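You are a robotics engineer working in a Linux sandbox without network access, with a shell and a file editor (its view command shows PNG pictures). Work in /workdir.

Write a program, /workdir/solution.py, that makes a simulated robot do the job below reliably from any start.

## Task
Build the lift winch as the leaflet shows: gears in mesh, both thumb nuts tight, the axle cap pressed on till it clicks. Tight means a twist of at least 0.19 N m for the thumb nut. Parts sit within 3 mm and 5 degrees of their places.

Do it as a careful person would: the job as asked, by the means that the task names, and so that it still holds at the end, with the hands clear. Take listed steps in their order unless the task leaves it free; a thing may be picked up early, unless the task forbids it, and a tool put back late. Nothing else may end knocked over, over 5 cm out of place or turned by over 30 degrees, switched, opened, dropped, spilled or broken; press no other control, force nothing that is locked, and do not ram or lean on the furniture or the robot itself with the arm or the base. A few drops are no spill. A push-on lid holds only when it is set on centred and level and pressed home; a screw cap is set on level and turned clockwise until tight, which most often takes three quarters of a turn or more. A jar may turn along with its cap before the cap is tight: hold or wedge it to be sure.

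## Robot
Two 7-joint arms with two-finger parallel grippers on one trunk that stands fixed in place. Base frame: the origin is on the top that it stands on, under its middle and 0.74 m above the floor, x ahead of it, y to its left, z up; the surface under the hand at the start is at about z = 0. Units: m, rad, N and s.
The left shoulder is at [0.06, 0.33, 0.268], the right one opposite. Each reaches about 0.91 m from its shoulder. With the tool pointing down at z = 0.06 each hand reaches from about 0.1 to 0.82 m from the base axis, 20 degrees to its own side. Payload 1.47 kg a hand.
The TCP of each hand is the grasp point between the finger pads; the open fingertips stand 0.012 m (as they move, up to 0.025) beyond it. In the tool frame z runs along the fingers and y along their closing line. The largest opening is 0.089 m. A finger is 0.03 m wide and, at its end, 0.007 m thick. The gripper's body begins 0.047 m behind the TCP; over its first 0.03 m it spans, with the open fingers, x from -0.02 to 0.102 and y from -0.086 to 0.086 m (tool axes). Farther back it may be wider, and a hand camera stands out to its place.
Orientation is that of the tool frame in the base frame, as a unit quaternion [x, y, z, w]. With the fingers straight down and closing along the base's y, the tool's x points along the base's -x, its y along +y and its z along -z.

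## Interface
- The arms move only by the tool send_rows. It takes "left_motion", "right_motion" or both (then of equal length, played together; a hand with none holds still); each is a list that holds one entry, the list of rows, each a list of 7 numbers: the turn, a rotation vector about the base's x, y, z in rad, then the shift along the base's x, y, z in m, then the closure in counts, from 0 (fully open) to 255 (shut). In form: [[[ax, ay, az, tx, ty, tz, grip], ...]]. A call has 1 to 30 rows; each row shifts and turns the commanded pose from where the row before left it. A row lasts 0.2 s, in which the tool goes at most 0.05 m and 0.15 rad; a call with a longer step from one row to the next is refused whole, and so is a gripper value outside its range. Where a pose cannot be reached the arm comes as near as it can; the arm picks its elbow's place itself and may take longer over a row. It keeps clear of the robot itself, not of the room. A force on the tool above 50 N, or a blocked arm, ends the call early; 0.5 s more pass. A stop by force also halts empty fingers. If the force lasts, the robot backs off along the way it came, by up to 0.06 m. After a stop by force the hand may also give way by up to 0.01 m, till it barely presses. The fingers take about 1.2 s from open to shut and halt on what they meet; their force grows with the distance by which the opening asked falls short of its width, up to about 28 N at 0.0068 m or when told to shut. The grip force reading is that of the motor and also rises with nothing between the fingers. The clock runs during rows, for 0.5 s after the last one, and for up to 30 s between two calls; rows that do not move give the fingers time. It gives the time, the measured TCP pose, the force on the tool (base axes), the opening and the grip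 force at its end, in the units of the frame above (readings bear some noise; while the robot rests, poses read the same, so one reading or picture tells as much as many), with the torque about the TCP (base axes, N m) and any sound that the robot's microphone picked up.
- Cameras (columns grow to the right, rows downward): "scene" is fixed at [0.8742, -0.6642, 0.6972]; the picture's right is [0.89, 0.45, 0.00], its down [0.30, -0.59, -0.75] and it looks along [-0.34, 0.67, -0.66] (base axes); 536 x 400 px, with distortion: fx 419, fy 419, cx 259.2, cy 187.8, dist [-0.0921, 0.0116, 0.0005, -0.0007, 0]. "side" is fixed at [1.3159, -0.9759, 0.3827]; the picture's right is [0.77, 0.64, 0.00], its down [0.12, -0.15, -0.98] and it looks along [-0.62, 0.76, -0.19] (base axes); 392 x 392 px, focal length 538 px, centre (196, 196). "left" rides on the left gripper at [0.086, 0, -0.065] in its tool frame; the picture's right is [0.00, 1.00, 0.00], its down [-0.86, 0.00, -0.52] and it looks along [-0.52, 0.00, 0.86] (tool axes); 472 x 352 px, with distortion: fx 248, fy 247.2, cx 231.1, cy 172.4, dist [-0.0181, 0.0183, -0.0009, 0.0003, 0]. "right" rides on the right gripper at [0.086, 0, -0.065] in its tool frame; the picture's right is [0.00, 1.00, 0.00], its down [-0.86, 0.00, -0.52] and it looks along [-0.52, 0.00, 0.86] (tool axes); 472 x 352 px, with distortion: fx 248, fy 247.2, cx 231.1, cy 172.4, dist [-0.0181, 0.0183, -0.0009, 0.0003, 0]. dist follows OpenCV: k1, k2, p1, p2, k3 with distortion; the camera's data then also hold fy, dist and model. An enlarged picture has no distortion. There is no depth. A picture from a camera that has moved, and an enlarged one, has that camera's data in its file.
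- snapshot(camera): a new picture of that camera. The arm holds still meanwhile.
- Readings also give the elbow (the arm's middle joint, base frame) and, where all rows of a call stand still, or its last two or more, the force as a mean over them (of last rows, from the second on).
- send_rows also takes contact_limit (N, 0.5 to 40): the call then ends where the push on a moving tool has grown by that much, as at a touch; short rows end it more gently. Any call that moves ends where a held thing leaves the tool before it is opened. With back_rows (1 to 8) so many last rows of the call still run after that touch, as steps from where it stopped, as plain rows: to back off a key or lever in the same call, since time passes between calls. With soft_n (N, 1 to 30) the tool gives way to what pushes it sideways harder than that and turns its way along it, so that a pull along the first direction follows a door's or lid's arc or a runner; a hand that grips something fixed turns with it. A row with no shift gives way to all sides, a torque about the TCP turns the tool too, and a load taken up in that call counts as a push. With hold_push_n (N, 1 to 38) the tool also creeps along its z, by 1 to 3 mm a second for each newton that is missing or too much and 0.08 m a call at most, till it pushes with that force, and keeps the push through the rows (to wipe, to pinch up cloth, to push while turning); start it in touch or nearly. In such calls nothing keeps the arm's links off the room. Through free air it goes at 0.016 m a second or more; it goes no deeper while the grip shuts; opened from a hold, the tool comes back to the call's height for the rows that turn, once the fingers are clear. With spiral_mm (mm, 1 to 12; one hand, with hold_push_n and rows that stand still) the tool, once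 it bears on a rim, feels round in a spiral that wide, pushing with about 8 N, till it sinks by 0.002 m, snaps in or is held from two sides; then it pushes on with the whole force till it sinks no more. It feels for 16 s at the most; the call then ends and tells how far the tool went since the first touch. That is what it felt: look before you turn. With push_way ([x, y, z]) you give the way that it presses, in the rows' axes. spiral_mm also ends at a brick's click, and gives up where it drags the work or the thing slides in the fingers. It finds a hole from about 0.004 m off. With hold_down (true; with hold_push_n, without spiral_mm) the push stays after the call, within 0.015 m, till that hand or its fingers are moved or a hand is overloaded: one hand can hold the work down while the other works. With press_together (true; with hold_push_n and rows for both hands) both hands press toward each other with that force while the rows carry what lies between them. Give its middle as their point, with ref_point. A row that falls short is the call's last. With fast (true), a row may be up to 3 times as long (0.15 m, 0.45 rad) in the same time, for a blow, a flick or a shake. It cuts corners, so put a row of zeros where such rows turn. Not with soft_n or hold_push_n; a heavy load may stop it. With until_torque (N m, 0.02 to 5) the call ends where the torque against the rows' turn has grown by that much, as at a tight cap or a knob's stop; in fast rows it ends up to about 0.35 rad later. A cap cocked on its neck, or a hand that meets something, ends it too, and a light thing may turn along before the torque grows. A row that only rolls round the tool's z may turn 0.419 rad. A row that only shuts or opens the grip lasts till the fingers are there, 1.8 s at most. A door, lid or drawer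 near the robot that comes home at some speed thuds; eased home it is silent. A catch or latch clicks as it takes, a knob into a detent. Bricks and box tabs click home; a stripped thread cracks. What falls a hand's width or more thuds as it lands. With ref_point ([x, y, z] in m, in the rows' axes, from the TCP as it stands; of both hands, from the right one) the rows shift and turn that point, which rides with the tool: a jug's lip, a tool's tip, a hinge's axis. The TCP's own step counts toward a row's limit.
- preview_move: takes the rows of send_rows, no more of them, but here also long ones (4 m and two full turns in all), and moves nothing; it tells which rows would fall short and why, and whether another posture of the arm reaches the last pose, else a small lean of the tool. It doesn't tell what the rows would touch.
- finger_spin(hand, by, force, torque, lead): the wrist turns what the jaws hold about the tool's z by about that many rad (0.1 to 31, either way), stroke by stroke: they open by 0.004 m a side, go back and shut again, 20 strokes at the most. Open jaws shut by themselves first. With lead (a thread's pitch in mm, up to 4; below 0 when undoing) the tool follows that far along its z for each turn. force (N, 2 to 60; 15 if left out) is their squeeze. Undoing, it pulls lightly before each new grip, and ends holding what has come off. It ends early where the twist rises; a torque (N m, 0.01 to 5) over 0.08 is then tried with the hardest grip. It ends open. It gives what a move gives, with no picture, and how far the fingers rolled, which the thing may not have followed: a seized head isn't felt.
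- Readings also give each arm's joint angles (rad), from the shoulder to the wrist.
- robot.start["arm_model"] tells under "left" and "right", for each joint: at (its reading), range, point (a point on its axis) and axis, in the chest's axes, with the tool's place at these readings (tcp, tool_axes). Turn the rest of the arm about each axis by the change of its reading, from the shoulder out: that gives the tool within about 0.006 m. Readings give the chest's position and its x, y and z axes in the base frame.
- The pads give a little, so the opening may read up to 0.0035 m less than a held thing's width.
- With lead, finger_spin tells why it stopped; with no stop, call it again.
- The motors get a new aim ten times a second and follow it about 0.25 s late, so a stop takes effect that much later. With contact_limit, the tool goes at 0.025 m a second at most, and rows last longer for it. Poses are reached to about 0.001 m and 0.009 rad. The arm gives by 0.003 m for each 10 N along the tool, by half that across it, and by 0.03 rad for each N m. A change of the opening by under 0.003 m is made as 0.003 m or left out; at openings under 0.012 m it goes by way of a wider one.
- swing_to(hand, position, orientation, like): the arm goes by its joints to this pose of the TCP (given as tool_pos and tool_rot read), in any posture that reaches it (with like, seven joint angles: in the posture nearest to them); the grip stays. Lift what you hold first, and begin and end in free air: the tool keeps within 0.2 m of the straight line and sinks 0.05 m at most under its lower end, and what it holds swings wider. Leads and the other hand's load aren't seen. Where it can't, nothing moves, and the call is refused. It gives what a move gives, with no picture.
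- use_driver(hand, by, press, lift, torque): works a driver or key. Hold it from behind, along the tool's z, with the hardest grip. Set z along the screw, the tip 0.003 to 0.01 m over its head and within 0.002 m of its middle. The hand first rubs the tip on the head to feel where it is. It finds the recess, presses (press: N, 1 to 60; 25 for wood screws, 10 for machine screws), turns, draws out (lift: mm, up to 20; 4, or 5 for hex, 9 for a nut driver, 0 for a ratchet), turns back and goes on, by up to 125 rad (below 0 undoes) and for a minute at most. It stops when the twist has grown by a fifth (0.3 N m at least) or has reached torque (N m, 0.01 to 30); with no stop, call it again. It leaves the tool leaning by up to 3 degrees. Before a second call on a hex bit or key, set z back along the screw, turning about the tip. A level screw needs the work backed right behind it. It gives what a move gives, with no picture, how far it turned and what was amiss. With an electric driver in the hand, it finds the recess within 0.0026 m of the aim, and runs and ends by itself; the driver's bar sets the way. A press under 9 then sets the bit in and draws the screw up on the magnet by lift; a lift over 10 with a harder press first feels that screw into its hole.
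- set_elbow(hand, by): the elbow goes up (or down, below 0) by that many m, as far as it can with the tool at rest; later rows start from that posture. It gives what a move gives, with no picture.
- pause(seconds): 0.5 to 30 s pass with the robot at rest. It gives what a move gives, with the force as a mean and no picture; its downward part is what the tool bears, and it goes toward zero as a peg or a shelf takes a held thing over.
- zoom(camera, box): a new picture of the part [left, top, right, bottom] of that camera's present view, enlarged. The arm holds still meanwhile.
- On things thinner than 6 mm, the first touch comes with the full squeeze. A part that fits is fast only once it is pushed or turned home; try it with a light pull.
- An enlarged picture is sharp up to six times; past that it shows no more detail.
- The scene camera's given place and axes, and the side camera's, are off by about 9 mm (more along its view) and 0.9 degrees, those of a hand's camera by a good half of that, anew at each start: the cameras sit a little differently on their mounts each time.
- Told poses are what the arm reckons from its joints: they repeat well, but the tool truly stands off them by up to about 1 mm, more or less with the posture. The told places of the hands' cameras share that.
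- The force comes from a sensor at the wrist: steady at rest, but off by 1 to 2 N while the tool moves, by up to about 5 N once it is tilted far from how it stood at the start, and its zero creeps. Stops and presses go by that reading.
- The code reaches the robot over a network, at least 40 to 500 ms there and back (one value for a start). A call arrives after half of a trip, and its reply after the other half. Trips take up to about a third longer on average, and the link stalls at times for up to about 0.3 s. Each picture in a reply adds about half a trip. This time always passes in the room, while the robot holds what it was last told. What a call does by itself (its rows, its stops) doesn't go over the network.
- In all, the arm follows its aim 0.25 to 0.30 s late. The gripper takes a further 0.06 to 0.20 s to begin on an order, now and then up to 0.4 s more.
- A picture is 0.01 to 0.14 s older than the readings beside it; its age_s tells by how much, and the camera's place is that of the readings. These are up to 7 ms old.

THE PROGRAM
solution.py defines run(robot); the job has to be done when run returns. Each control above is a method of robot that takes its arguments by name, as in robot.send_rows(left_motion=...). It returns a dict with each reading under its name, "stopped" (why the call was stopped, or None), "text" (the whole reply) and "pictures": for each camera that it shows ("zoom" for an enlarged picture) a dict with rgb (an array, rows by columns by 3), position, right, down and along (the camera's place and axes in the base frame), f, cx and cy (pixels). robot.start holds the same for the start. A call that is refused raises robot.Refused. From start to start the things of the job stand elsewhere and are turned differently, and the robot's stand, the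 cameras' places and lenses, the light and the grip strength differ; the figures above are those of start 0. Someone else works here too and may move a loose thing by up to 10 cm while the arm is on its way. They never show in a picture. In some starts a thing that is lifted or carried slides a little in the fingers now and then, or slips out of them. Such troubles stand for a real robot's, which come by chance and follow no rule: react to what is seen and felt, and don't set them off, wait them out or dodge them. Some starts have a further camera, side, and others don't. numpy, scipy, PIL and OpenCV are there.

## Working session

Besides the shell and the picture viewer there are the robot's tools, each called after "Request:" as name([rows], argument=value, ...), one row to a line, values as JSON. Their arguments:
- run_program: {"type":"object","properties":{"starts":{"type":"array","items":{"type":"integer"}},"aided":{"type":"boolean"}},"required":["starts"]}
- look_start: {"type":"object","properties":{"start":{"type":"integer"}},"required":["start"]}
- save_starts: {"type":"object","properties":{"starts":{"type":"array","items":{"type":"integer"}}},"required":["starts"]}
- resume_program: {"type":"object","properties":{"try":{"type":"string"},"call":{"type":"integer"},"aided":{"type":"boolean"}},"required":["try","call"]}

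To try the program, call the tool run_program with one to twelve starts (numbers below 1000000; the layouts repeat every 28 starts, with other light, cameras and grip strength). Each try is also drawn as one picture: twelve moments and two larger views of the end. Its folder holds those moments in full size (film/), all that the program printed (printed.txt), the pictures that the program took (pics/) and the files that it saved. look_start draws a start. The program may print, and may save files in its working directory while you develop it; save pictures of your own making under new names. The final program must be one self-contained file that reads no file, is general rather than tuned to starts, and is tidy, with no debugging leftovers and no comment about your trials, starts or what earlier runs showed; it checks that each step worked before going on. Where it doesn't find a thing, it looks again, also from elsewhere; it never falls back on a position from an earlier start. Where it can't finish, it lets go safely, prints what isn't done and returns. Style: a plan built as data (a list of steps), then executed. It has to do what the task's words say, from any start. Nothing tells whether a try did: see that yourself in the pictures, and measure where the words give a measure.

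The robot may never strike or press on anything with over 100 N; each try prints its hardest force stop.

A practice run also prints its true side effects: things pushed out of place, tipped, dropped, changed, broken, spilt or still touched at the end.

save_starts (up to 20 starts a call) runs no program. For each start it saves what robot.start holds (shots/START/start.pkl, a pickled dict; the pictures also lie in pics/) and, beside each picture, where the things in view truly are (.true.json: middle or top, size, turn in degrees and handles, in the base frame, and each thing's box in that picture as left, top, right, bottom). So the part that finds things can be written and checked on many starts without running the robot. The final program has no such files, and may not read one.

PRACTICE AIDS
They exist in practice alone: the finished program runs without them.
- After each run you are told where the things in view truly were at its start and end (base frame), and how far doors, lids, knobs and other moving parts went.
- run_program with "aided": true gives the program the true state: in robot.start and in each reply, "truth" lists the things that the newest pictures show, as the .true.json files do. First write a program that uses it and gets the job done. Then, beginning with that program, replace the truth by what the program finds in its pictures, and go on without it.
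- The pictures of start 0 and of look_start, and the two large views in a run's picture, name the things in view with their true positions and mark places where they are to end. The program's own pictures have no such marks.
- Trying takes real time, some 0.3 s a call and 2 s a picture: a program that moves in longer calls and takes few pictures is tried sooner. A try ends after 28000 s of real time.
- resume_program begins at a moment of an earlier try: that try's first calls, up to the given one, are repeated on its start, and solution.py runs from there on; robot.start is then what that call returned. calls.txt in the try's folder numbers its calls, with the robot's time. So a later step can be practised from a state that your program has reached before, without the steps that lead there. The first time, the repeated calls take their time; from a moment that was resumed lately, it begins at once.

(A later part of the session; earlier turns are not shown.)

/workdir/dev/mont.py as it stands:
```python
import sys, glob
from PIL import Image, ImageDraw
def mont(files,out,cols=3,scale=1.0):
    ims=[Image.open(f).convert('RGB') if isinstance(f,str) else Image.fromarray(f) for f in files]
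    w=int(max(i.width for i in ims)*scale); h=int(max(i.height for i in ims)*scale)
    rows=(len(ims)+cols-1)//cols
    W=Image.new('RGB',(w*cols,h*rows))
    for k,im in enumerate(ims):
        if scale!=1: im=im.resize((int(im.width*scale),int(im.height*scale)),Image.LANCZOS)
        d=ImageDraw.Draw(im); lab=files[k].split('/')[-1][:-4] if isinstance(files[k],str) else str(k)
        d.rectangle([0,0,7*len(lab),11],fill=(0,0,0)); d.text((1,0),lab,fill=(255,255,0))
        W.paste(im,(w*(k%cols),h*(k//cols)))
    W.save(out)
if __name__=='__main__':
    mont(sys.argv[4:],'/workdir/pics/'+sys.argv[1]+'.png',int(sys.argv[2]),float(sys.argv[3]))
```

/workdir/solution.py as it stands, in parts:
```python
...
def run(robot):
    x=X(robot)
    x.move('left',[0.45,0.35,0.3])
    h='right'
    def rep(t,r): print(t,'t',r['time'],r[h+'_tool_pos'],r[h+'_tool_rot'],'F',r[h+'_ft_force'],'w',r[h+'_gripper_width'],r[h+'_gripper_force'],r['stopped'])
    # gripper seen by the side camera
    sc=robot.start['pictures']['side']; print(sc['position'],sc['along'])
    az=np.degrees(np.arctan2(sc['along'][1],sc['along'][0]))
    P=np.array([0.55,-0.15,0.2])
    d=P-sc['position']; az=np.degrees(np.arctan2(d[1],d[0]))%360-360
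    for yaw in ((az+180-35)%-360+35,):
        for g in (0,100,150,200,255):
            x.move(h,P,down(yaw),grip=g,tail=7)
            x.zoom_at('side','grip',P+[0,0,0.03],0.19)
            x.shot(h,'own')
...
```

View /workdir/pics/m.png

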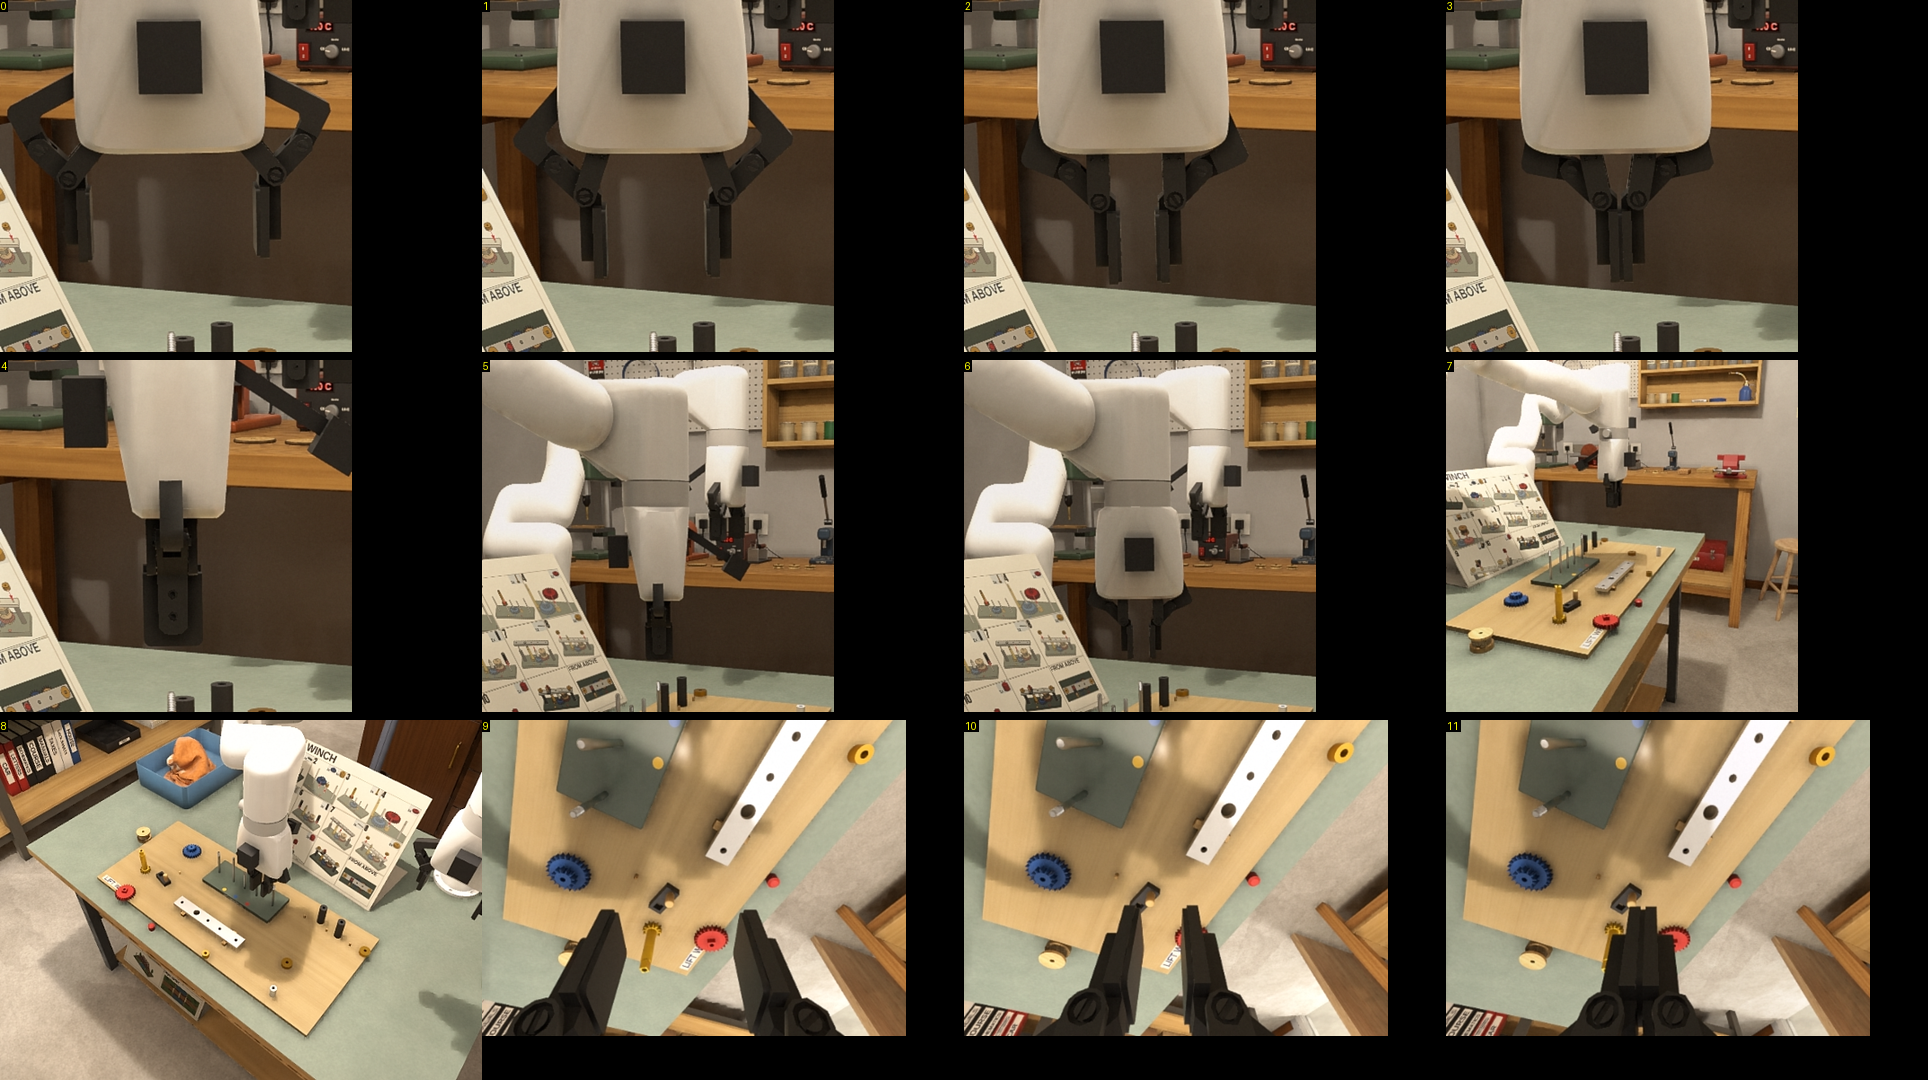

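```bash
cd /workdir
mkdir -p src; cat > src/a_geometry.py <<'EOF'
import itertools
from dataclasses import dataclass, field

import cv2
import numpy as np
from scipy.spatial.transform import Rotation

MM = 0.001
UP = np.array([0.0, 0.0, 1.0])


# --------------------------------------------------------------------------------------
# Poses (4 x 4 matrices)
# --------------------------------------------------------------------------------------

def pose(position=(0, 0, 0), rotation=None):
    result = np.eye(4)
    result[:3, 3] = position
    if rotation is not None:
        result[:3, :3] = rotation
    return result


def shift(x=0.0, y=0.0, z=0.0):
    return pose((x, y, z))


def turn(axis, degrees):
    """A turn about the origin; axis is 'x', 'y', 'z' or a unit vector."""
    vector = np.eye(3)["xyz".index(axis)] if isinstance(axis, str) else np.asarray(axis)
    return pose(rotation=cv2.Rodrigues(vector * np.radians(degrees))[0])


def nudge(step):
    """The pose for three shifts followed by a rotation vector."""
    return pose(step[:3], cv2.Rodrigues(np.array(step[3:6], float))[0])


def inverse(frame):
    return pose(-frame[:3, :3].T @ frame[:3, 3], frame[:3, :3].T)


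def apply(frame, points):
    return np.asarray(points) @ frame[:3, :3].T + frame[:3, 3]


def unit(vectors):
    return vectors / np.maximum(np.linalg.norm(vectors, axis=-1, keepdims=True), 1e-12)


def rotation_between(start, end):
    return Rotation.from_matrix(end[:3, :3] @ start[:3, :3].T).as_rotvec()


def angle_between(first, second):
    return np.degrees(np.arccos(np.clip(np.dot(unit(first), unit(second)), -1, 1)))


def tip_over(start, end):
    """The shortest turn that takes the direction start to the direction end."""
    axis = np.cross(start, end)
    if np.linalg.norm(axis) < 1e-9:
        axis = np.cross(start, np.eye(3)[np.argmin(np.abs(start))])
    return turn(unit(axis), angle_between(start, end))


def heading(vector):
    return np.degrees(np.arctan2(vector[1], vector[0]))


def wrap(degrees, period=360.0):
    return (degrees + period / 2) % period - period / 2


# --------------------------------------------------------------------------------------
# Shapes: convex pieces that give edges to look for and volumes to keep clear of
# --------------------------------------------------------------------------------------

def circle(radius, at=(0, 0), sides=24):
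    angles = np.arange(sides) * 2 * np.pi / sides
    return np.c_[np.cos(angles), np.sin(angles)] * radius + at


def oblong(x0, x1, y0, y1):
    return np.array([(x0, y0), (x1, y0), (x1, y1), (x0, y1)], float)


def square(side):
    return oblong(-side / 2, side / 2, -side / 2, side / 2)


def ring(outline, z):
    return np.c_[outline, np.full(len(outline), float(z))] * MM


def prism(outline, z0, z1):
    return np.array([ring(outline, z0), ring(outline, z1)])


def lathe(*profile, at=(0, 0), sides=24):
    """A round convex piece through the (radius, height) pairs, from the bottom up."""
    return np.array([ring(circle(radius, at, sides), z) for radius, z in profile])


def face_normals(rings):
    """Outward normals of a piece's bands of faces, its two ends included."""
    sides = unit(np.cross(np.roll(rings, -1, 1)[:-1] - rings[:-1], rings[1:] - rings[:-1]))
    end = unit(np.cross(rings[0, 1] - rings[0, 0], rings[0, 2] - rings[0, 1]))
    ends = np.tile(end, (1, rings.shape[1], 1))
    return np.concatenate([-ends, sides, ends])


class Volume:
    """A union of convex pieces, each given as a stack of rings."""

    def __init__(self, pieces):
        self.pieces = pieces
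        planes = []
        for rings in pieces:
            normals = face_normals(rings)
            corners = np.concatenate([rings[:1], rings])
            found = np.concatenate([normals, (normals * corners).sum(2, keepdims=True)], 2)
            planes.append(np.vstack([found[0, :1], found[1:-1].reshape(-1, 4), found[-1, :1]]))
        self.first = np.cumsum([0] + [len(group) for group in planes[:-1]])
        self.planes = np.vstack(planes)
        self.corners = np.vstack([rings.reshape(-1, 3) for rings in pieces])
        self.middle = (self.corners.min(0) + self.corners.max(0)) / 2
        self.radius = np.linalg.norm(self.corners - self.middle, axis=1).max()

    def distance(self, points):
        """How far each point lies outside (below zero: inside); too little near edges."""
        heights = points @ self.planes[:, :3].T - self.planes[:, 3]
        return np.maximum.reduceat(heights, self.first, 1).min(1)

    def hides(self, points, eye, skin=0.15 * MM):
        """Whether the line of sight from the eye to each point passes through a piece."""
        if not len(points):
            return np.zeros(0, bool)
        start = (self.planes[:, :3] @ eye - self.planes[:, 3] + skin).astype(np.float32)
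        slope = ((points - eye) @ self.planes[:, :3].T).astype(np.float32)
        slope[slope == 0] = 1e-12
        crossing = -start / slope
        enter = np.maximum.reduceat(np.where(slope < 0, crossing, 0), self.first, 1)
        leave = np.minimum.reduceat(np.where(slope > 0, crossing, 1), self.first, 1)
        return (np.maximum(enter, 0) < np.minimum(leave, 1)).any(1)


class Shape(Volume):
    """A volume with the edges that a camera sees on it.

    marks are (ring, facing) pairs: bores and dots on faces that look up (1) or down (-1).
    hulls are further pieces that take up room, but whose own edges are not looked for.
    """

    def __init__(self, pieces, marks=(), hulls=(), spacing=2.0):
        super().__init__(list(pieces))
        self.bulk = Volume(list(pieces) + list(hulls))
        edges = []
        for rings in pieces:
            normals = face_normals(rings)
            for level, corners in enumerate(rings):
                edges += zip(corners, np.roll(corners, -1, 0), normals[level], normals[level + 1])
            for low, high, band in zip(rings, rings[1:], normals[1:]):
                edges += zip(low, high, band, np.roll(band, 1, 0))
        for corners, facing in marks:
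            edges += [(start, end, UP * facing, UP * facing)
                      for start, end in zip(corners, np.roll(corners, -1, 0))]
        samples = []
        for start, end, one, other in edges:
            count = max(1, round(np.linalg.norm(end - start) / (spacing * MM)))
            samples += [np.r_[start + (end - start) * (k + 0.5) / count, end - start, one, other]
                        for k in range(count)]
        samples = np.array(samples)
        self.points, self.tangents = samples[:, :3], unit(samples[:, 3:6])
        self.normals = samples[:, 6:9], samples[:, 9:]
        bend = (self.normals[0] * self.normals[1]).sum(1)
        self.sharp = (bend < 0.8) | (bend > 0.9999)

    def edges(self, eye):
        """The edge samples that face the eye (given in the shape's own frame)."""
        sight = unit(eye - self.points)
        one, other = ((normals * sight).sum(1) for normals in self.normals)
        outline = (one > 0) != (other > 0)
        chosen = np.flatnonzero(outline | (self.sharp & (np.minimum(one, other) > 0.1)))
        return chosen[~self.hides(self.points[chosen], eye)]
EOF
cat > src/c_fitting.py <<'EOF'


# --------------------------------------------------------------------------------------
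# Pictures, and fitting shapes to them
# --------------------------------------------------------------------------------------

class Camera:
    """How a camera truly sits, as a correction to its told pose."""

    def __init__(self):
        self.correction = np.eye(4)


class View:
    """One picture, freed of distortion. blinds are (volume, pose) pairs that hide things."""

    def __init__(self, picture, camera, blinds=()):
        self.camera, self.blinds = camera, list(blinds)
        self.f = float(picture["f"])
        self.centre = np.array([picture["cx"], picture["cy"]], float) - 0.5
        self.rgb = np.ascontiguousarray(picture["rgb"])
        if picture.get("dist") is not None:
            lens = np.array([[self.f, 0, self.centre[0]], [0, self.f, self.centre[1]], [0, 0, 1]])
            true_lens = lens.copy()
            true_lens[1, 1] = picture.get("fy", self.f)
            self.rgb = cv2.undistort(self.rgb, true_lens, np.array(picture["dist"], float), None, lens)
        axes = np.array([picture["right"], picture["down"], picture["along"]]).T
        self.told = pose(picture["position"], Rotation.from_matrix(axes).as_matrix())
        self.size = np.array(self.rgb.shape[1::-1])
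        self.cache = {}

    @property
    def pose(self):
        return self.told @ self.camera.correction

    @property
    def eye(self):
        return self.pose[:3, 3]

    def project(self, points):
        local = apply(inverse(self.pose), points)
        return local[..., :2] / np.maximum(local[..., 2:], 1e-3) * self.f + self.centre

    def scale(self, point):
        """Pixels per metre at the point."""
        return self.f / max(apply(inverse(self.pose), point)[2], 0.02)

    def rays(self, pixels):
        flat = (np.asarray(pixels, float) - self.centre) / self.f
        return unit(np.concatenate([flat, np.ones_like(flat[..., :1])], -1) @ self.pose[:3, :3].T)

    def on_level(self, pixels, z):
        rays = self.rays(pixels)
        return self.eye + rays * (z - self.eye[2]) / np.minimum(rays[..., 2:], -1e-3)

    def shows(self, points, blinds=(), border=3):
        pixels = self.project(points)
        shown = ((pixels > border) & (pixels < self.size - 1 - border)).all(1)
        for volume, frame in [*self.blinds, *blinds]:
            back = inverse(frame)
            local, eye = apply(back, points), apply(back, self.eye)
            off_line = np.linalg.norm(np.cross(unit(local - eye), volume.middle - eye), axis=1)
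            near = shown & (off_line < volume.radius)
            shown[near] = ~volume.hides(local[near], eye)
        return shown

    def smooth(self, sigma):
        """The picture blurred, on a scale that gives dark and bright edges a like weight."""
        sigma = 0.7 * 2.0 ** max(0, round(np.log2(sigma / 0.7)))
        if sigma not in self.cache:
            blurred = cv2.GaussianBlur(self.rgb.astype(np.float32), (0, 0), sigma)
            self.cache[sigma] = np.log(blurred + 60)
        return self.cache[sigma]


def sample(image, pixels):
    grid = pixels.astype(np.float32)
    return cv2.remap(image, grid[..., 0], grid[..., 1], cv2.INTER_LINEAR, None, cv2.BORDER_REPLICATE)


def seen_edges(shape, frame, view, blinds=()):
    """The shape's edge samples in the view: points in its own frame, pixels and edge normals."""
    chosen = shape.edges(apply(inverse(frame), view.eye))
    chosen = chosen[view.shows(apply(frame, shape.points[chosen]), blinds)]
    points = shape.points[chosen]
    pixels = view.project(apply(frame, points))
    along = unit(view.project(apply(frame, points + shape.tangents[chosen] * 0.1 * MM)) - pixels)
    return points, pixels, along[:, ::-1] * (1, -1)


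def edges_across(view, pixels, normals, reach):
    """The three best edges within reach of each pixel along its normal: offsets and weights."""
    step = max(0.6, reach / 10)
    count = int(np.ceil(reach / step)) + 2
    image = view.smooth(step)
    offsets = np.arange(-count, count + 1) * step
    line = pixels[:, None] + offsets[:, None] * normals[:, None]
    aside = normals[:, None, ::-1] * (1, -1) * step
    left, middle, right = (sample(image, line + aside * k) for k in (-1, 0, 1))
    profile = (left + middle + right) / 3
    across = np.linalg.norm(profile[:, 2:] - profile[:, :-2], axis=2)
    along = np.linalg.norm(right - left, axis=2)[:, 1:-1]
    before, here, after = across[:, :-2], across[:, 1:-1], across[:, 2:]
    straight = np.clip(1.25 - 1.6 * along[:, 1:-1] / (here + 1e-6), 0, 1)
    strength = here ** 2 / (here ** 2 + 0.05 ** 2) * straight
    strength *= (here > before) & (here >= after) & (here > 0.25 * across.max(1, keepdims=True))
    places = offsets[2:-2] + step * 0.5 * (before - after) / np.minimum(before - 2 * here + after, -1e-6)
    best = np.argsort(-strength * np.exp(-0.5 * (offsets[2:-2] / reach) ** 2), 1)[:, :3]
    return np.take_along_axis(places, best, 1), np.take_along_axis(strength, best, 1)


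class Matches:
    """A shape's edge samples in one view, each with the picture's edges near it."""

    def __init__(self, shape, frame, view, reach, blinds):
        self.view = view
        self.points, self.pixels, self.normals = seen_edges(shape, frame, view, blinds)
        self.scale = view.scale(apply(frame, shape.middle))
        self.reach = max(reach * self.scale, 1.8)
        if len(self.points):
            self.offsets, self.weights = edges_across(view, self.pixels, self.normals, self.reach)

    def errors(self, frame, tolerance):
        """Each sample's distance to its likeliest edge in pixels, and the trust in it."""
        moved = ((self.view.project(apply(frame, self.points)) - self.pixels) * self.normals).sum(1)
        errors = self.offsets - moved[:, None]
        trust = self.weights / (1 + (errors / tolerance) ** 2) ** 2
        best = trust.argmax(1)[:, None]
        return np.take_along_axis(errors, best, 1)[:, 0], np.take_along_axis(trust, best, 1)[:, 0]

    def slopes(self, frame, middle):
        """How the samples move with the shape (about its middle) and with the camera."""
        camera = self.view.pose
        world = apply(frame, self.points)
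        local = apply(inverse(camera), world)
        depth = local[:, 2:]
        inward = -(self.normals * local[:, :2]).sum(1, keepdims=True) / depth
        pull = np.hstack([self.normals, inward]) * self.view.f / depth
        push = pull @ camera[:3, :3].T
        return np.hstack([push, np.cross(world - middle, push), -pull, -np.cross(local, pull)])


def fit(shape, frame, views, reaches=(3, 1.5, 0.7), blinds=(), leeway=(20, 30), camera=None):
    """Move the shape till its edges lie on the pictures' edges, searched within reaches (mm).

    leeway is how far the first pose may be off (mm, degrees). Given a camera, its correction
    is fitted too. Returns the pose and the share of the edges that the pictures bear out.
    """
    first = frame
    stiffness = np.repeat([leeway[0] * MM, np.radians(leeway[1]), 20 * MM, 0.05], 3) ** -2.0
    free = 12 if camera else 6
    for reach in reaches:
        matches = [Matches(shape, frame, view, reach * MM, blinds) for view in views]
        matches = [match for match in matches if len(match.points)]
        for narrowing in (0.8, 0.5, 0.35, 0.35):
            middle = apply(frame, shape.middle)
            drift = np.r_[middle - apply(first, shape.middle), rotation_between(first, frame), np.zeros(6)]
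            curvature, gradient = np.diag(stiffness), -stiffness * drift
            for match in matches:
                tolerance = match.reach * narrowing
                errors, trust = match.errors(frame, tolerance)
                slopes = match.slopes(frame, middle)
                slopes[:, 6:] *= match.view.camera is camera
                weighted = slopes.T * trust / (2 * tolerance) ** 2
                curvature += weighted @ slopes
                gradient += weighted @ errors
            step = np.linalg.solve(curvature[:free, :free], gradient[:free])
            frame = pose(middle) @ nudge(step) @ pose(-middle) @ frame
            if camera:
                camera.correction = camera.correction @ nudge(step[6:])
    trust = [match.errors(frame, max(1.2, 0.6 * MM * match.scale))[1] for match in matches]
    return frame, float(np.concatenate(trust).mean()) if trust else 0.0
EOF
cat > dev/lib.py <<'EOF'
import glob as _g
for _f in sorted(_g.glob('/workdir/src/*.py')):
    exec(compile(open(_f).read(),_f,'exec'))
import pickle
np.set_printoptions(precision=4,suppress=True,linewidth=160)
from mont import mont
def overlay(view,items,up=2,crop=None):
    im=cv2.resize(view.rgb,None,fx=up,fy=up,interpolation=cv2.INTER_CUBIC)
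    for k,it in enumerate(items):
        shape,frame=it[:2]
        _,px,_=seen_edges(shape,frame,view,it[2] if len(it)>2 else ())
        for p in (px+0.5)*up-0.5: cv2.circle(im,(int(p[0]*16),int(p[1]*16)),16,[(0,255,0),(255,0,255),(0,255,255)][k%3],-1,cv2.LINE_AA,4)
    return im
def vec6(T): return np.r_[T[:3,3]*1000,np.degrees(Rotation.from_matrix(T[:3,:3]).as_rotvec())]
EOF
cat > dev/t_cal.py <<'EOF'
from lib import *
L=pickle.load(open('/workdir/runs/005_start1/log.pkl','rb'))
for l in L[:27:3]:
    st=l['state']; T=pose(st['right_tool_pos'],Rotation.from_quat(st['right_tool_rot']).as_matrix())
    v=View(l['pic'],Camera()); print(vec6(inverse(T)@v.told), {k:l['pic'][k] for k in ('f','cx','cy')})
cam=Camera()
V=[View(l['pic'],cam) for l in L[:27]]
plate=Shape([prism(oblong(-100,100,-15,15),0,8)],[(ring(circle(r,(x,0)),8),1) for x,r in ((-82,4),(-36,7.7),(0,4),(36,4),(82,4))],spacing=3)
F=pose((0.6,-0.07,0.021))@turn('z',90)
vs=V[1::3]
for v in vs:
    Fi,s=fit(plate,F,[v],(10,6,3,1.5,.7),leeway=(20,2)); print(vec6(Fi),s)
F,s=fit(plate,F,vs,(12,8,6,4,3,1.5,.7),camera=cam); print(vec6(F),s,vec6(cam.correction))
base=Shape([prism(oblong(-105,105,-45,45),0,12)]+[lathe((3,12),(3,h-2),(2,h),at=(x,0)) for x,h in ((-82,84),(-36,98),(0,74),(36,74),(82,84))],[(ring(circle(5,(x,-36)),12),1) for x in (-36,0,36)],spacing=3)
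B=pose((0.465,-0.07,0.012))@turn('z',90)
B,s=fit(base,B,V[2::3],(3,1.5,.7)); print(vec6(B),s)
mont([overlay(V[1],[(plate,F)]),overlay(V[2],[(base,B)]),overlay(V[14],[(base,B)]),overlay(V[26],[(base,B)])],'/workdir/pics/m.png',2,0.8)
pickle.dump(cam.correction,open('/workdir/dev/corr1.pkl','wb'))
EOF
cd dev; time python3 t_cal.py
```

```text
[ 86.5994   0.345  -64.1006 -24.4393 -24.3172  87.5624] {'f': 248.0, 'cx': 231.1, 'cy': 172.4}
[ 86.55    -0.0601 -63.599  -24.4713 -24.3561  87.5645] {'f': 248.0, 'cx': 231.1, 'cy': 172.4}
[ 86.5704  -0.7939 -63.6    -24.4139 -24.3501  87.5316] {'f': 248.0, 'cx': 231.1, 'cy': 172.4}
[ 86.0084   0.1007 -63.8492 -24.3234 -24.4779  87.5364] {'f': 248.0, 'cx': 231.1, 'cy': 172.4}
[ 85.9016   0.284  -63.7992 -24.3163 -24.4632  87.5453] {'f': 248.0, 'cx': 231.1, 'cy': 172.4}
[ 86.0981   0.3546 -64.3253 -24.4672 -24.3221  87.6046] {'f': 248.0, 'cx': 231.1, 'cy': 172.4}
[ 85.4991   0.0803 -64.2628 -24.2818 -24.5034  87.5803] {'f': 248.0, 'cx': 231.1, 'cy': 172.4}
[ 85.8949  -0.2471 -64.2877 -24.2594 -24.4472  87.5484] {'f': 248.0, 'cx': 231.1, 'cy': 172.4}
[ 86.6853   0.204  -63.9294 -24.4257 -24.281   87.5833] {'f': 248.0, 'cx': 231.1, 'cy': 172.4}
[592.1819 -76.0449  28.9351   0.0855  -0.2009  90.1756] 0.7316300156339945
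[597.0089 -76.4906  31.6683   0.7302   0.6025  90.107 ] 0.712394651655462
[590.9827 -66.9677  28.608    0.4664   0.0395  89.9255] 0.7186160182000919
[598.817  -61.3143  28.7228   0.3034  -0.3495  89.7601] 0.6906182774693622
[607.4178 -64.8995  29.3115   0.2049  -0.9513  89.6249] 0.7173372182288182
[608.4617 -74.2198  29.3121   0.0859  -0.3294  89.779 ] 0.6913872574629351
[604.0281 -64.1815  31.76    -0.3329  -1.5861  89.9148] 0.7258834234155084
[594.083  -67.1339  30.3125   0.1062   0.7265  89.8346] 0.7230724511580366
[595.1955 -75.898   25.7936  -0.6753  -0.1375  89.727 ] 0.586634093937437
[599.7689 -70.3182  21.1312  -0.0919  -0.0505  89.9032] 0.6574332209601275 [ 4.5343  1.7401 10.3935 -0.1422  0.2593  0.0463]
[464.4498 -69.8036  13.4426   0.1859  -0.0535  89.9225] 0.32988416009111654
real	0m1.753s
user	0m1.899s
sys	0m0.215s
```

View /workdir/pics/m.png

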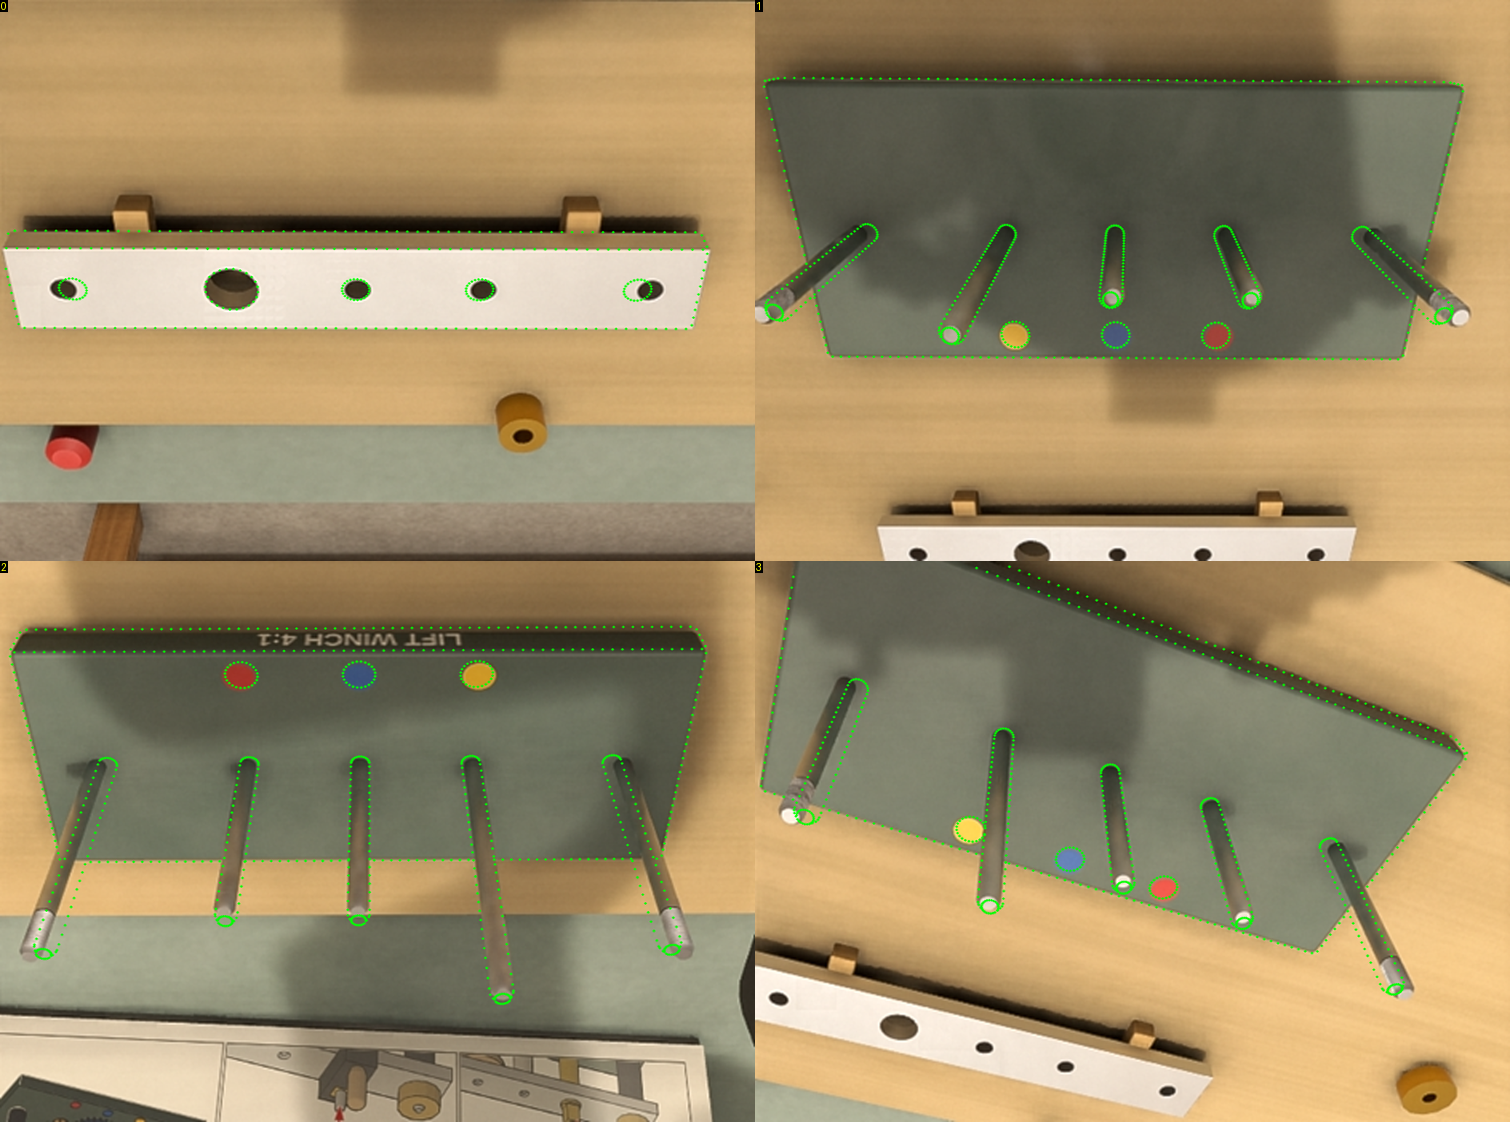

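```bash
cd /workdir/dev; cat >> lib.py <<'EOF'
def tune(build,params,groups,names=None,rounds=3,span=(2.0,0.8,0.3),reach=(1.5,.7,.5),camera=None,leeway=(20,30)):
    """groups: list of [frame, views]; scans each parameter for the best edge support"""
    def score(sh,tol):
        t=[]
        for g in groups:
            for v in g[1]:
                m=Matches(sh,g[0],v,tol*2.5*MM,())
                if len(m.points): t.append(m.errors(g[0],max(tol*MM*m.scale,.8))[1])
        return np.concatenate(t).mean()
    for r in range(rounds):
        for g in groups: g[0],s=fit(build(**params),g[0],g[1],reach,camera=camera,leeway=leeway)
        for k in names or params:
            xs=params[k]+np.linspace(-1,1,9)*span[r]
            ss=np.array([score(build(**{**params,k:x}),max(span[r]/3,.2)) for x in xs])
            i=ss.argmax(); w=np.maximum(ss-(ss.max()-0.3*(ss.max()-ss.min())),0)+1e-12*(np.arange(9)==4)
            params[k]=float((xs*w).sum()/w.sum())
        print({k:round(v,2) for k,v in params.items()},round(s,3),flush=True)
    return params
EOF
cat > t_dim.py <<'EOF'
from lib import *
L=pickle.load(open('/workdir/runs/005_start1/log.pkl','rb'))
cam=Camera(); cam.correction=pickle.load(open('corr1.pkl','rb'))
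V=[View(l['pic'],cam) for l in L]
def plate(L,W,xs,xi,r,rb,h): return Shape([prism(oblong(-L,L,-W,W),0,h)],[(ring(circle(rr,(x,0)),h),1) for x,rr in ((-xs,r),(-xi,rb),(0,r),(xi,r),(xs,r))],spacing=3)
F=pose((0.5998,-0.0703,0.021))@turn('z',90)
g=[[F,V[1:27:3]]]
tune(plate,dict(L=100,W=15,xs=85,xi=36,r=3.8,rb=7.7,h=8),g,camera=cam); print(vec6(g[0][0]),vec6(cam.correction))
def base(L,W,t,xs,xi,hs,hy,hb,r,dy,dr,dx): return Shape([prism(oblong(-L,L,-W,W),0,t)]+[lathe((r,t),(r,h-1.5),(2,h),at=(x,0),sides=16) for x,h in ((-xs,hs),(-xi,hy),(0,hb),(xi,hb),(xs,hs))],[(ring(circle(dr,(x,-dy)),t),1) for x in (-dx,0,dx)],spacing=4)
B=pose((0.465,-0.07,0.012))@turn('z',90)
g=[[B,V[2:27:3]]]
p=tune(base,dict(L=105,W=45,t=12,xs=85,xi=36,hs=85,hy=98,hb=73,r=3,dy=36,dr=5,dx=36),g,camera=cam); print(vec6(g[0][0]),vec6(cam.correction))
for v in V[:27:3]+V[2:27:3]+V[47:52]:
    Bi,s=fit(base(**p),g[0][0],[v],(1.5,.7,.5)); print(vec6(inverse(g[0][0])@Bi),round(s,2))
mont([overlay(V[i],[(base(**p),g[0][0])]) for i in (14,47,48,49)],'/workdir/pics/m.png',2,0.7)
pickle.dump(cam.correction,open('/workdir/dev/corr1.pkl','wb'))
EOF
time python3 t_dim.py
```

```text
{'L': 99.77, 'W': 15.0, 'xs': 85.14, 'xi': 36.56, 'r': 3.55, 'rb': 7.7, 'h': 7.94} 0.764
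{'L': 99.98, 'W': 14.99, 'xs': 85.16, 'xi': 36.58, 'r': 3.54, 'rb': 7.61, 'h': 7.94} 0.836
{'L': 100.12, 'W': 15.0, 'xs': 85.16, 'xi': 36.62, 'r': 3.54, 'rb': 7.63, 'h': 7.94} 0.838
[599.7772 -69.8782  21.2804  -0.1506  -0.074   90.056 ] [ 4.1826  1.5549 10.387  -0.1849  0.3356 -0.0972]
{'L': 104.77, 'W': 44.62, 't': 13.17, 'xs': 85.0, 'xi': 36.44, 'hs': 85.37, 'hy': 97.2, 'hb': 71.55, 'r': 2.98, 'dy': 35.8, 'dr': 5.12, 'dx': 36.65} 0.437
{'L': 104.09, 'W': 44.45, 't': 13.29, 'xs': 85.06, 'xi': 36.52, 'hs': 85.42, 'hy': 97.01, 'hb': 71.43, 'r': 2.91, 'dy': 35.88, 'dr': 5.1, 'dx': 36.62} 0.594
{'L': 103.96, 'W': 44.43, 't': 13.3, 'xs': 85.08, 'xi': 36.53, 'hs': 85.47, 'hy': 97.0, 'hb': 71.43, 'r': 2.95, 'dy': 35.89, 'dr': 5.09, 'dx': 36.6} 0.617
[464.6865 -69.828   12.9673  -0.0823  -0.0421  89.8536] [ 4.7622  1.0576 10.9614 -0.2971  0.2184  0.0746]
[ 0.5226  0.2243  0.6302  0.0399  0.1215 -0.0558] 0.7
[-0.2642 -0.0463  0.545   0.0846  0.266  -0.0015] 0.68
[ 1.0951 -0.0616  1.2921  0.0314 -0.2111 -0.0148] 0.59
[-0.5213  0.1834 -0.7575  0.0492  0.1969  0.0737] 0.63
[-0.0872 -0.1838  0.1309 -0.2112 -0.0389 -0.0109] 0.6
[ 0.754   0.9389 -1.2111  0.0328 -0.2279 -0.2026] 0.64
[ 0.4607 -0.0058  0.4913  0.0253 -0.0969  0.0098] 0.6
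[0.0681 0.2587 0.4749 0.3187 0.0575 0.0607] 0.68
[ 0.1946 -0.2657 -0.2968 -0.0162 -0.1023 -0.0202] 0.72
[ 0.3936 -0.166  -0.0519 -0.0662  0.1662 -0.0374] 0.71
[-0.1875  0.0129 -0.0083 -0.0637  0.0777 -0.0494] 0.74
[ 0.5103 -0.1458  0.6591  0.0389 -0.0165 -0.0342] 0.7
[-0.0156 -0.2617 -0.1129 -0.0711  0.0424 -0.0277] 0.66
[-0.0099 -0.272   0.1931 -0.1697 -0.0115  0.0019] 0.66
[ 0.0035  0.0095 -0.0097 -0.1293 -0.0139 -0.0281] 0.68
[ 0.3783  0.0825  0.0405 -0.1599 -0.0441  0.0389] 0.62
[-0.0046  0.3444  0.1179  0.2568  0.0359  0.0575] 0.72
[ 0.039  -0.2029 -0.2443  0.0009 -0.0641 -0.0264] 0.73
[ 0.3771  0.556   2.576  -0.1648 -0.1623 -1.1889] 0.83
[ 0.3288 -0.7659  0.1967  0.204  -0.1732 -0.2767] 0.76
[ 0.2212 -0.7731  0.322  -0.2847 -0.0934 -0.1158] 0.77
[-0.1532 -0.1192  0.6238  0.023   0.2494  0.358 ] 0.79
[ 0.4244  2.8691  2.2697 -0.0464 -0.1552  0.1261] 0.88
real	0m14.569s
user	0m14.654s
sys	0m0.120s
```

View /workdir/pics/m.png

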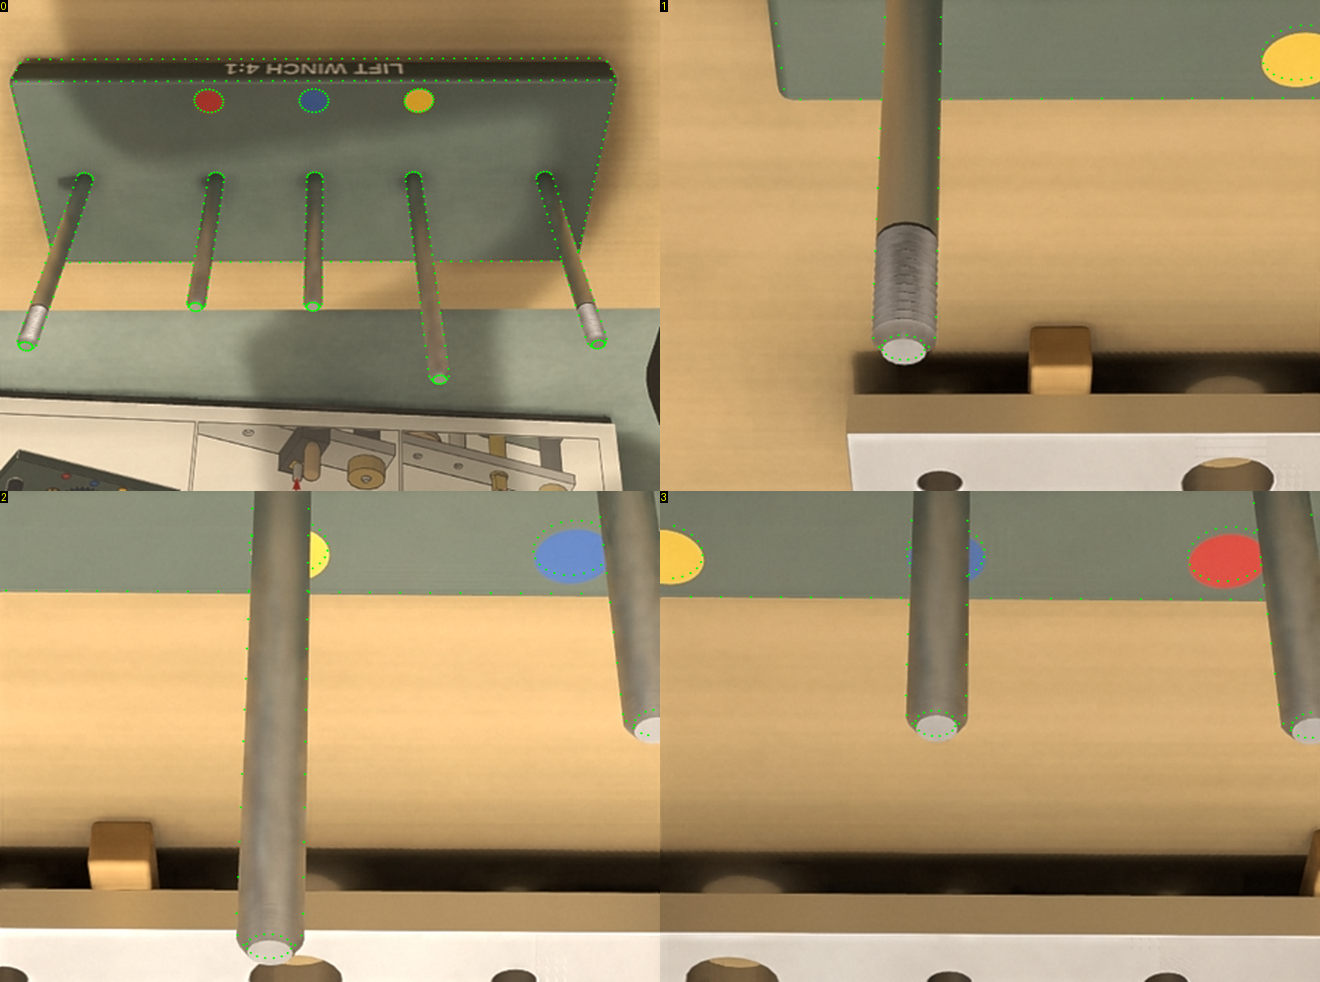

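```bash
cd /workdir/dev; cat > t_dim2.py <<'EOF'
from lib import *
L=pickle.load(open('/workdir/runs/005_start1/log.pkl','rb'))
T=pickle.load(open('/workdir/truth.pkl','rb'))[1]
cam=Camera(); cam.correction=pickle.load(open('corr1.pkl','rb'))
def hole(r,z,f=1): return (ring(circle(r),z),f)
def tube(r,h,b,z0=0,sides=24): return Shape([lathe((r,z0),(r,h),sides=sides)],[hole(b,h)])
def teeth(n,r0,r1,z0,z1,w0,w1,ph=0):
    out=np.array([(r0-1,-w0),((r0+r1)/2,-w0*.9),(r1,-w1),(r1,w1),((r0+r1)/2,w0*.9),(r0-1,w0)])
    return [apply(turn('z',360*k/n+ph),prism(out,z0,z1)) for k in range(n)]
M={
'double gear':(lambda R,h,r,H,b,Rt,rt,ph:Shape([lathe((R,0),(R,h),sides=48),lathe((r,h),(r,H))]+teeth(24,R,Rt,1,h-1,1.3,.4,ph)+teeth(12,r,rt,h,H-1,1.3,.4,ph),[hole(b,H)]),dict(R=21.5,h=10,r=9.5,H=22,b=3.3,Rt=25.7,rt=13.8,ph=0)),
'drum gear':(lambda R,h,s,H,b,Rt:Shape([lathe((R,0),(R,h),sides=48),prism(square(s),h,H)]+teeth(24,R,Rt,1,h-1,1.3,.4),[hole(b,H)]),dict(R=21.5,h=10,s=12,H=18,b=3.3,Rt=25.7)),
'drive pinion':(lambda r,h,t,h2,s,H,b,rt:Shape([lathe((r,0),(r,h)),lathe((t,h),(t,h2)),prism(square(s),h2,H)]+teeth(12,r,rt,1,h-1,1.3,.4),[hole(b,H)]),dict(r=9.5,h=10,t=7,h2=61,s=10,H=73,b=3.3,rt=13.8)),
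'string drum':(lambda R,h1,r,h2,H,b:Shape([lathe((R,0),(R,h1),sides=32),lathe((r,h1),(r,h2)),lathe((R,h2),(R,H),sides=32)],[hole(b,H)]),dict(R=20,h1=9,r=16,h2=24,H=28,b=3.5)),
'winch crank':(lambda x0,x1,w,h,s,kx,kr,H:Shape([prism(oblong(x0,x1,-w,w),0,h),lathe((kr,h),(kr,H-1.5),(kr-1.5,H),at=(kx,0))],[(ring(square(s),h),1)]),dict(x0=-10,x1=33,w=10,h=12,s=10.6,kx=27,kr=5.5,H=34)),
'axle cap':(lambda r,h,r2,H:Shape([lathe((r,0),(r,h),(r2,H))]),dict(r=8,h=12,r2=5,H=14.5)),
'brass collar':(tube,dict(r=8,h=12,b=3.4)),
'thumb nut':(lambda r,h,b,z0:tube(r,h,b,z0,12),dict(r=12.5,h=11,b=3.3,z0=1)),
'white spacer':(tube,dict(r=7,h=28,b=3.4)),
'black pillar':(tube,dict(r=9,h=51,b=3.4)),
}
ims=[]
for n,(b,p) in M.items():
    V=[View(l['pic'],cam) for l in L if l['tag']==n]
    t=[t for t in T if t['name']==n][0]
    F=pose((*t['centre'][:2],t['foot_top_z'][0]))@turn('z',t['yaw'])
    if n=='winch crank':
        F=max((fit(b(**p),F@turn('z',a)@shift(-0.0115),V,(3,1.5,.7)) for a in (0,180)),key=lambda r:r[1])[0]
    if 'gear' in n or 'pinion' in n or 'nut' in n:
        F=max((fit(b(**p),F@turn('z',a),V,(1.5,.7)) for a in range(0,30,3)),key=lambda r:r[1])[0]
    F,s=fit(b(**p),F,V,(3,1.5,.7),leeway=(5,.5))
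    print(n,t['yaw'])
    g=[[F,V]]
    import io,contextlib
    with contextlib.redirect_stdout(io.StringIO()): tune(b,p,g,span=(2,.8,.3),reach=(1,.5),leeway=(5,2))
    print({k:round(v,2) for k,v in p.items()},vec6(g[0][0]))
    ims.append(overlay(V[1],[(b(**p),g[0][0])],1))
mont(ims,'/workdir/pics/m.png',4,1)
EOF
time python3 t_dim2.py
```

```text
double gear -36.0
{'R': 21.54, 'h': 10.27, 'r': 9.55, 'H': 21.8, 'b': 3.18, 'Rt': 26.0, 'rt': 13.27, 'ph': -0.02} [ 447.6886 -270.9298   11.972     0.1989    0.0924  -13.8373]
drum gear 33.0
{'R': 21.53, 'h': 10.2, 's': 11.48, 'H': 17.96, 'b': 3.38, 'Rt': 25.94} [ 663.6165 -294.3752   12.0462    0.2972    0.2758   39.9072]
drive pinion -135.0
{'r': 9.5, 'h': 10.0, 't': 6.94, 'h2': 61.12, 's': 9.51, 'H': 72.95, 'b': 3.26, 'rt': 13.92} [ 576.904  -316.5062   12.3049    0.0586   -0.0823 -135.3759]
string drum 160.0
{'R': 20.07, 'h1': 8.96, 'r': 16.29, 'h2': 24.03, 'H': 28.04, 'b': 3.56} [ 485.8487 -426.6381   -0.041    -0.352     0.0178  159.4581]
winch crank 77.0
{'x0': -10.14, 'x1': 32.69, 'w': 9.74, 'h': 11.91, 's': 10.54, 'kx': 27.04, 'kr': 5.43, 'H': 34.21} [ 567.1776 -266.2324   12.407    -0.0677   -0.9044   77.1914]
axle cap -126.0
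{'r': 8.04, 'h': 11.77, 'r2': 4.38, 'H': 13.95} [ 688.5037 -171.6937    0.7583   -0.3271   -0.4761 -125.816 ]
brass collar -101.0
{'r': 8.02, 'h': 11.99, 'b': 3.37} [ 666.7565  -16.2835   12.0534    1.3211    0.1464 -101.3028]
thumb nut -6.0
{'r': 12.54, 'h': 10.93, 'b': 3.31, 'z0': 1.75} [570.3364 135.13    12.2783   0.1876  -0.4771  23.3747]
white spacer -39.0
{'r': 7.01, 'h': 28.04, 'b': 3.39} [645.8789 154.6152  12.9158  -0.1916  -0.32   -39.2238]
black pillar 33.0
{'r': 8.98, 'h': 51.01, 'b': 3.46} [420.4302 126.2291  12.1663   0.1303  -0.0493  33.6835]
real	0m23.174s
user	0m35.437s
sys	0m0.091s
```

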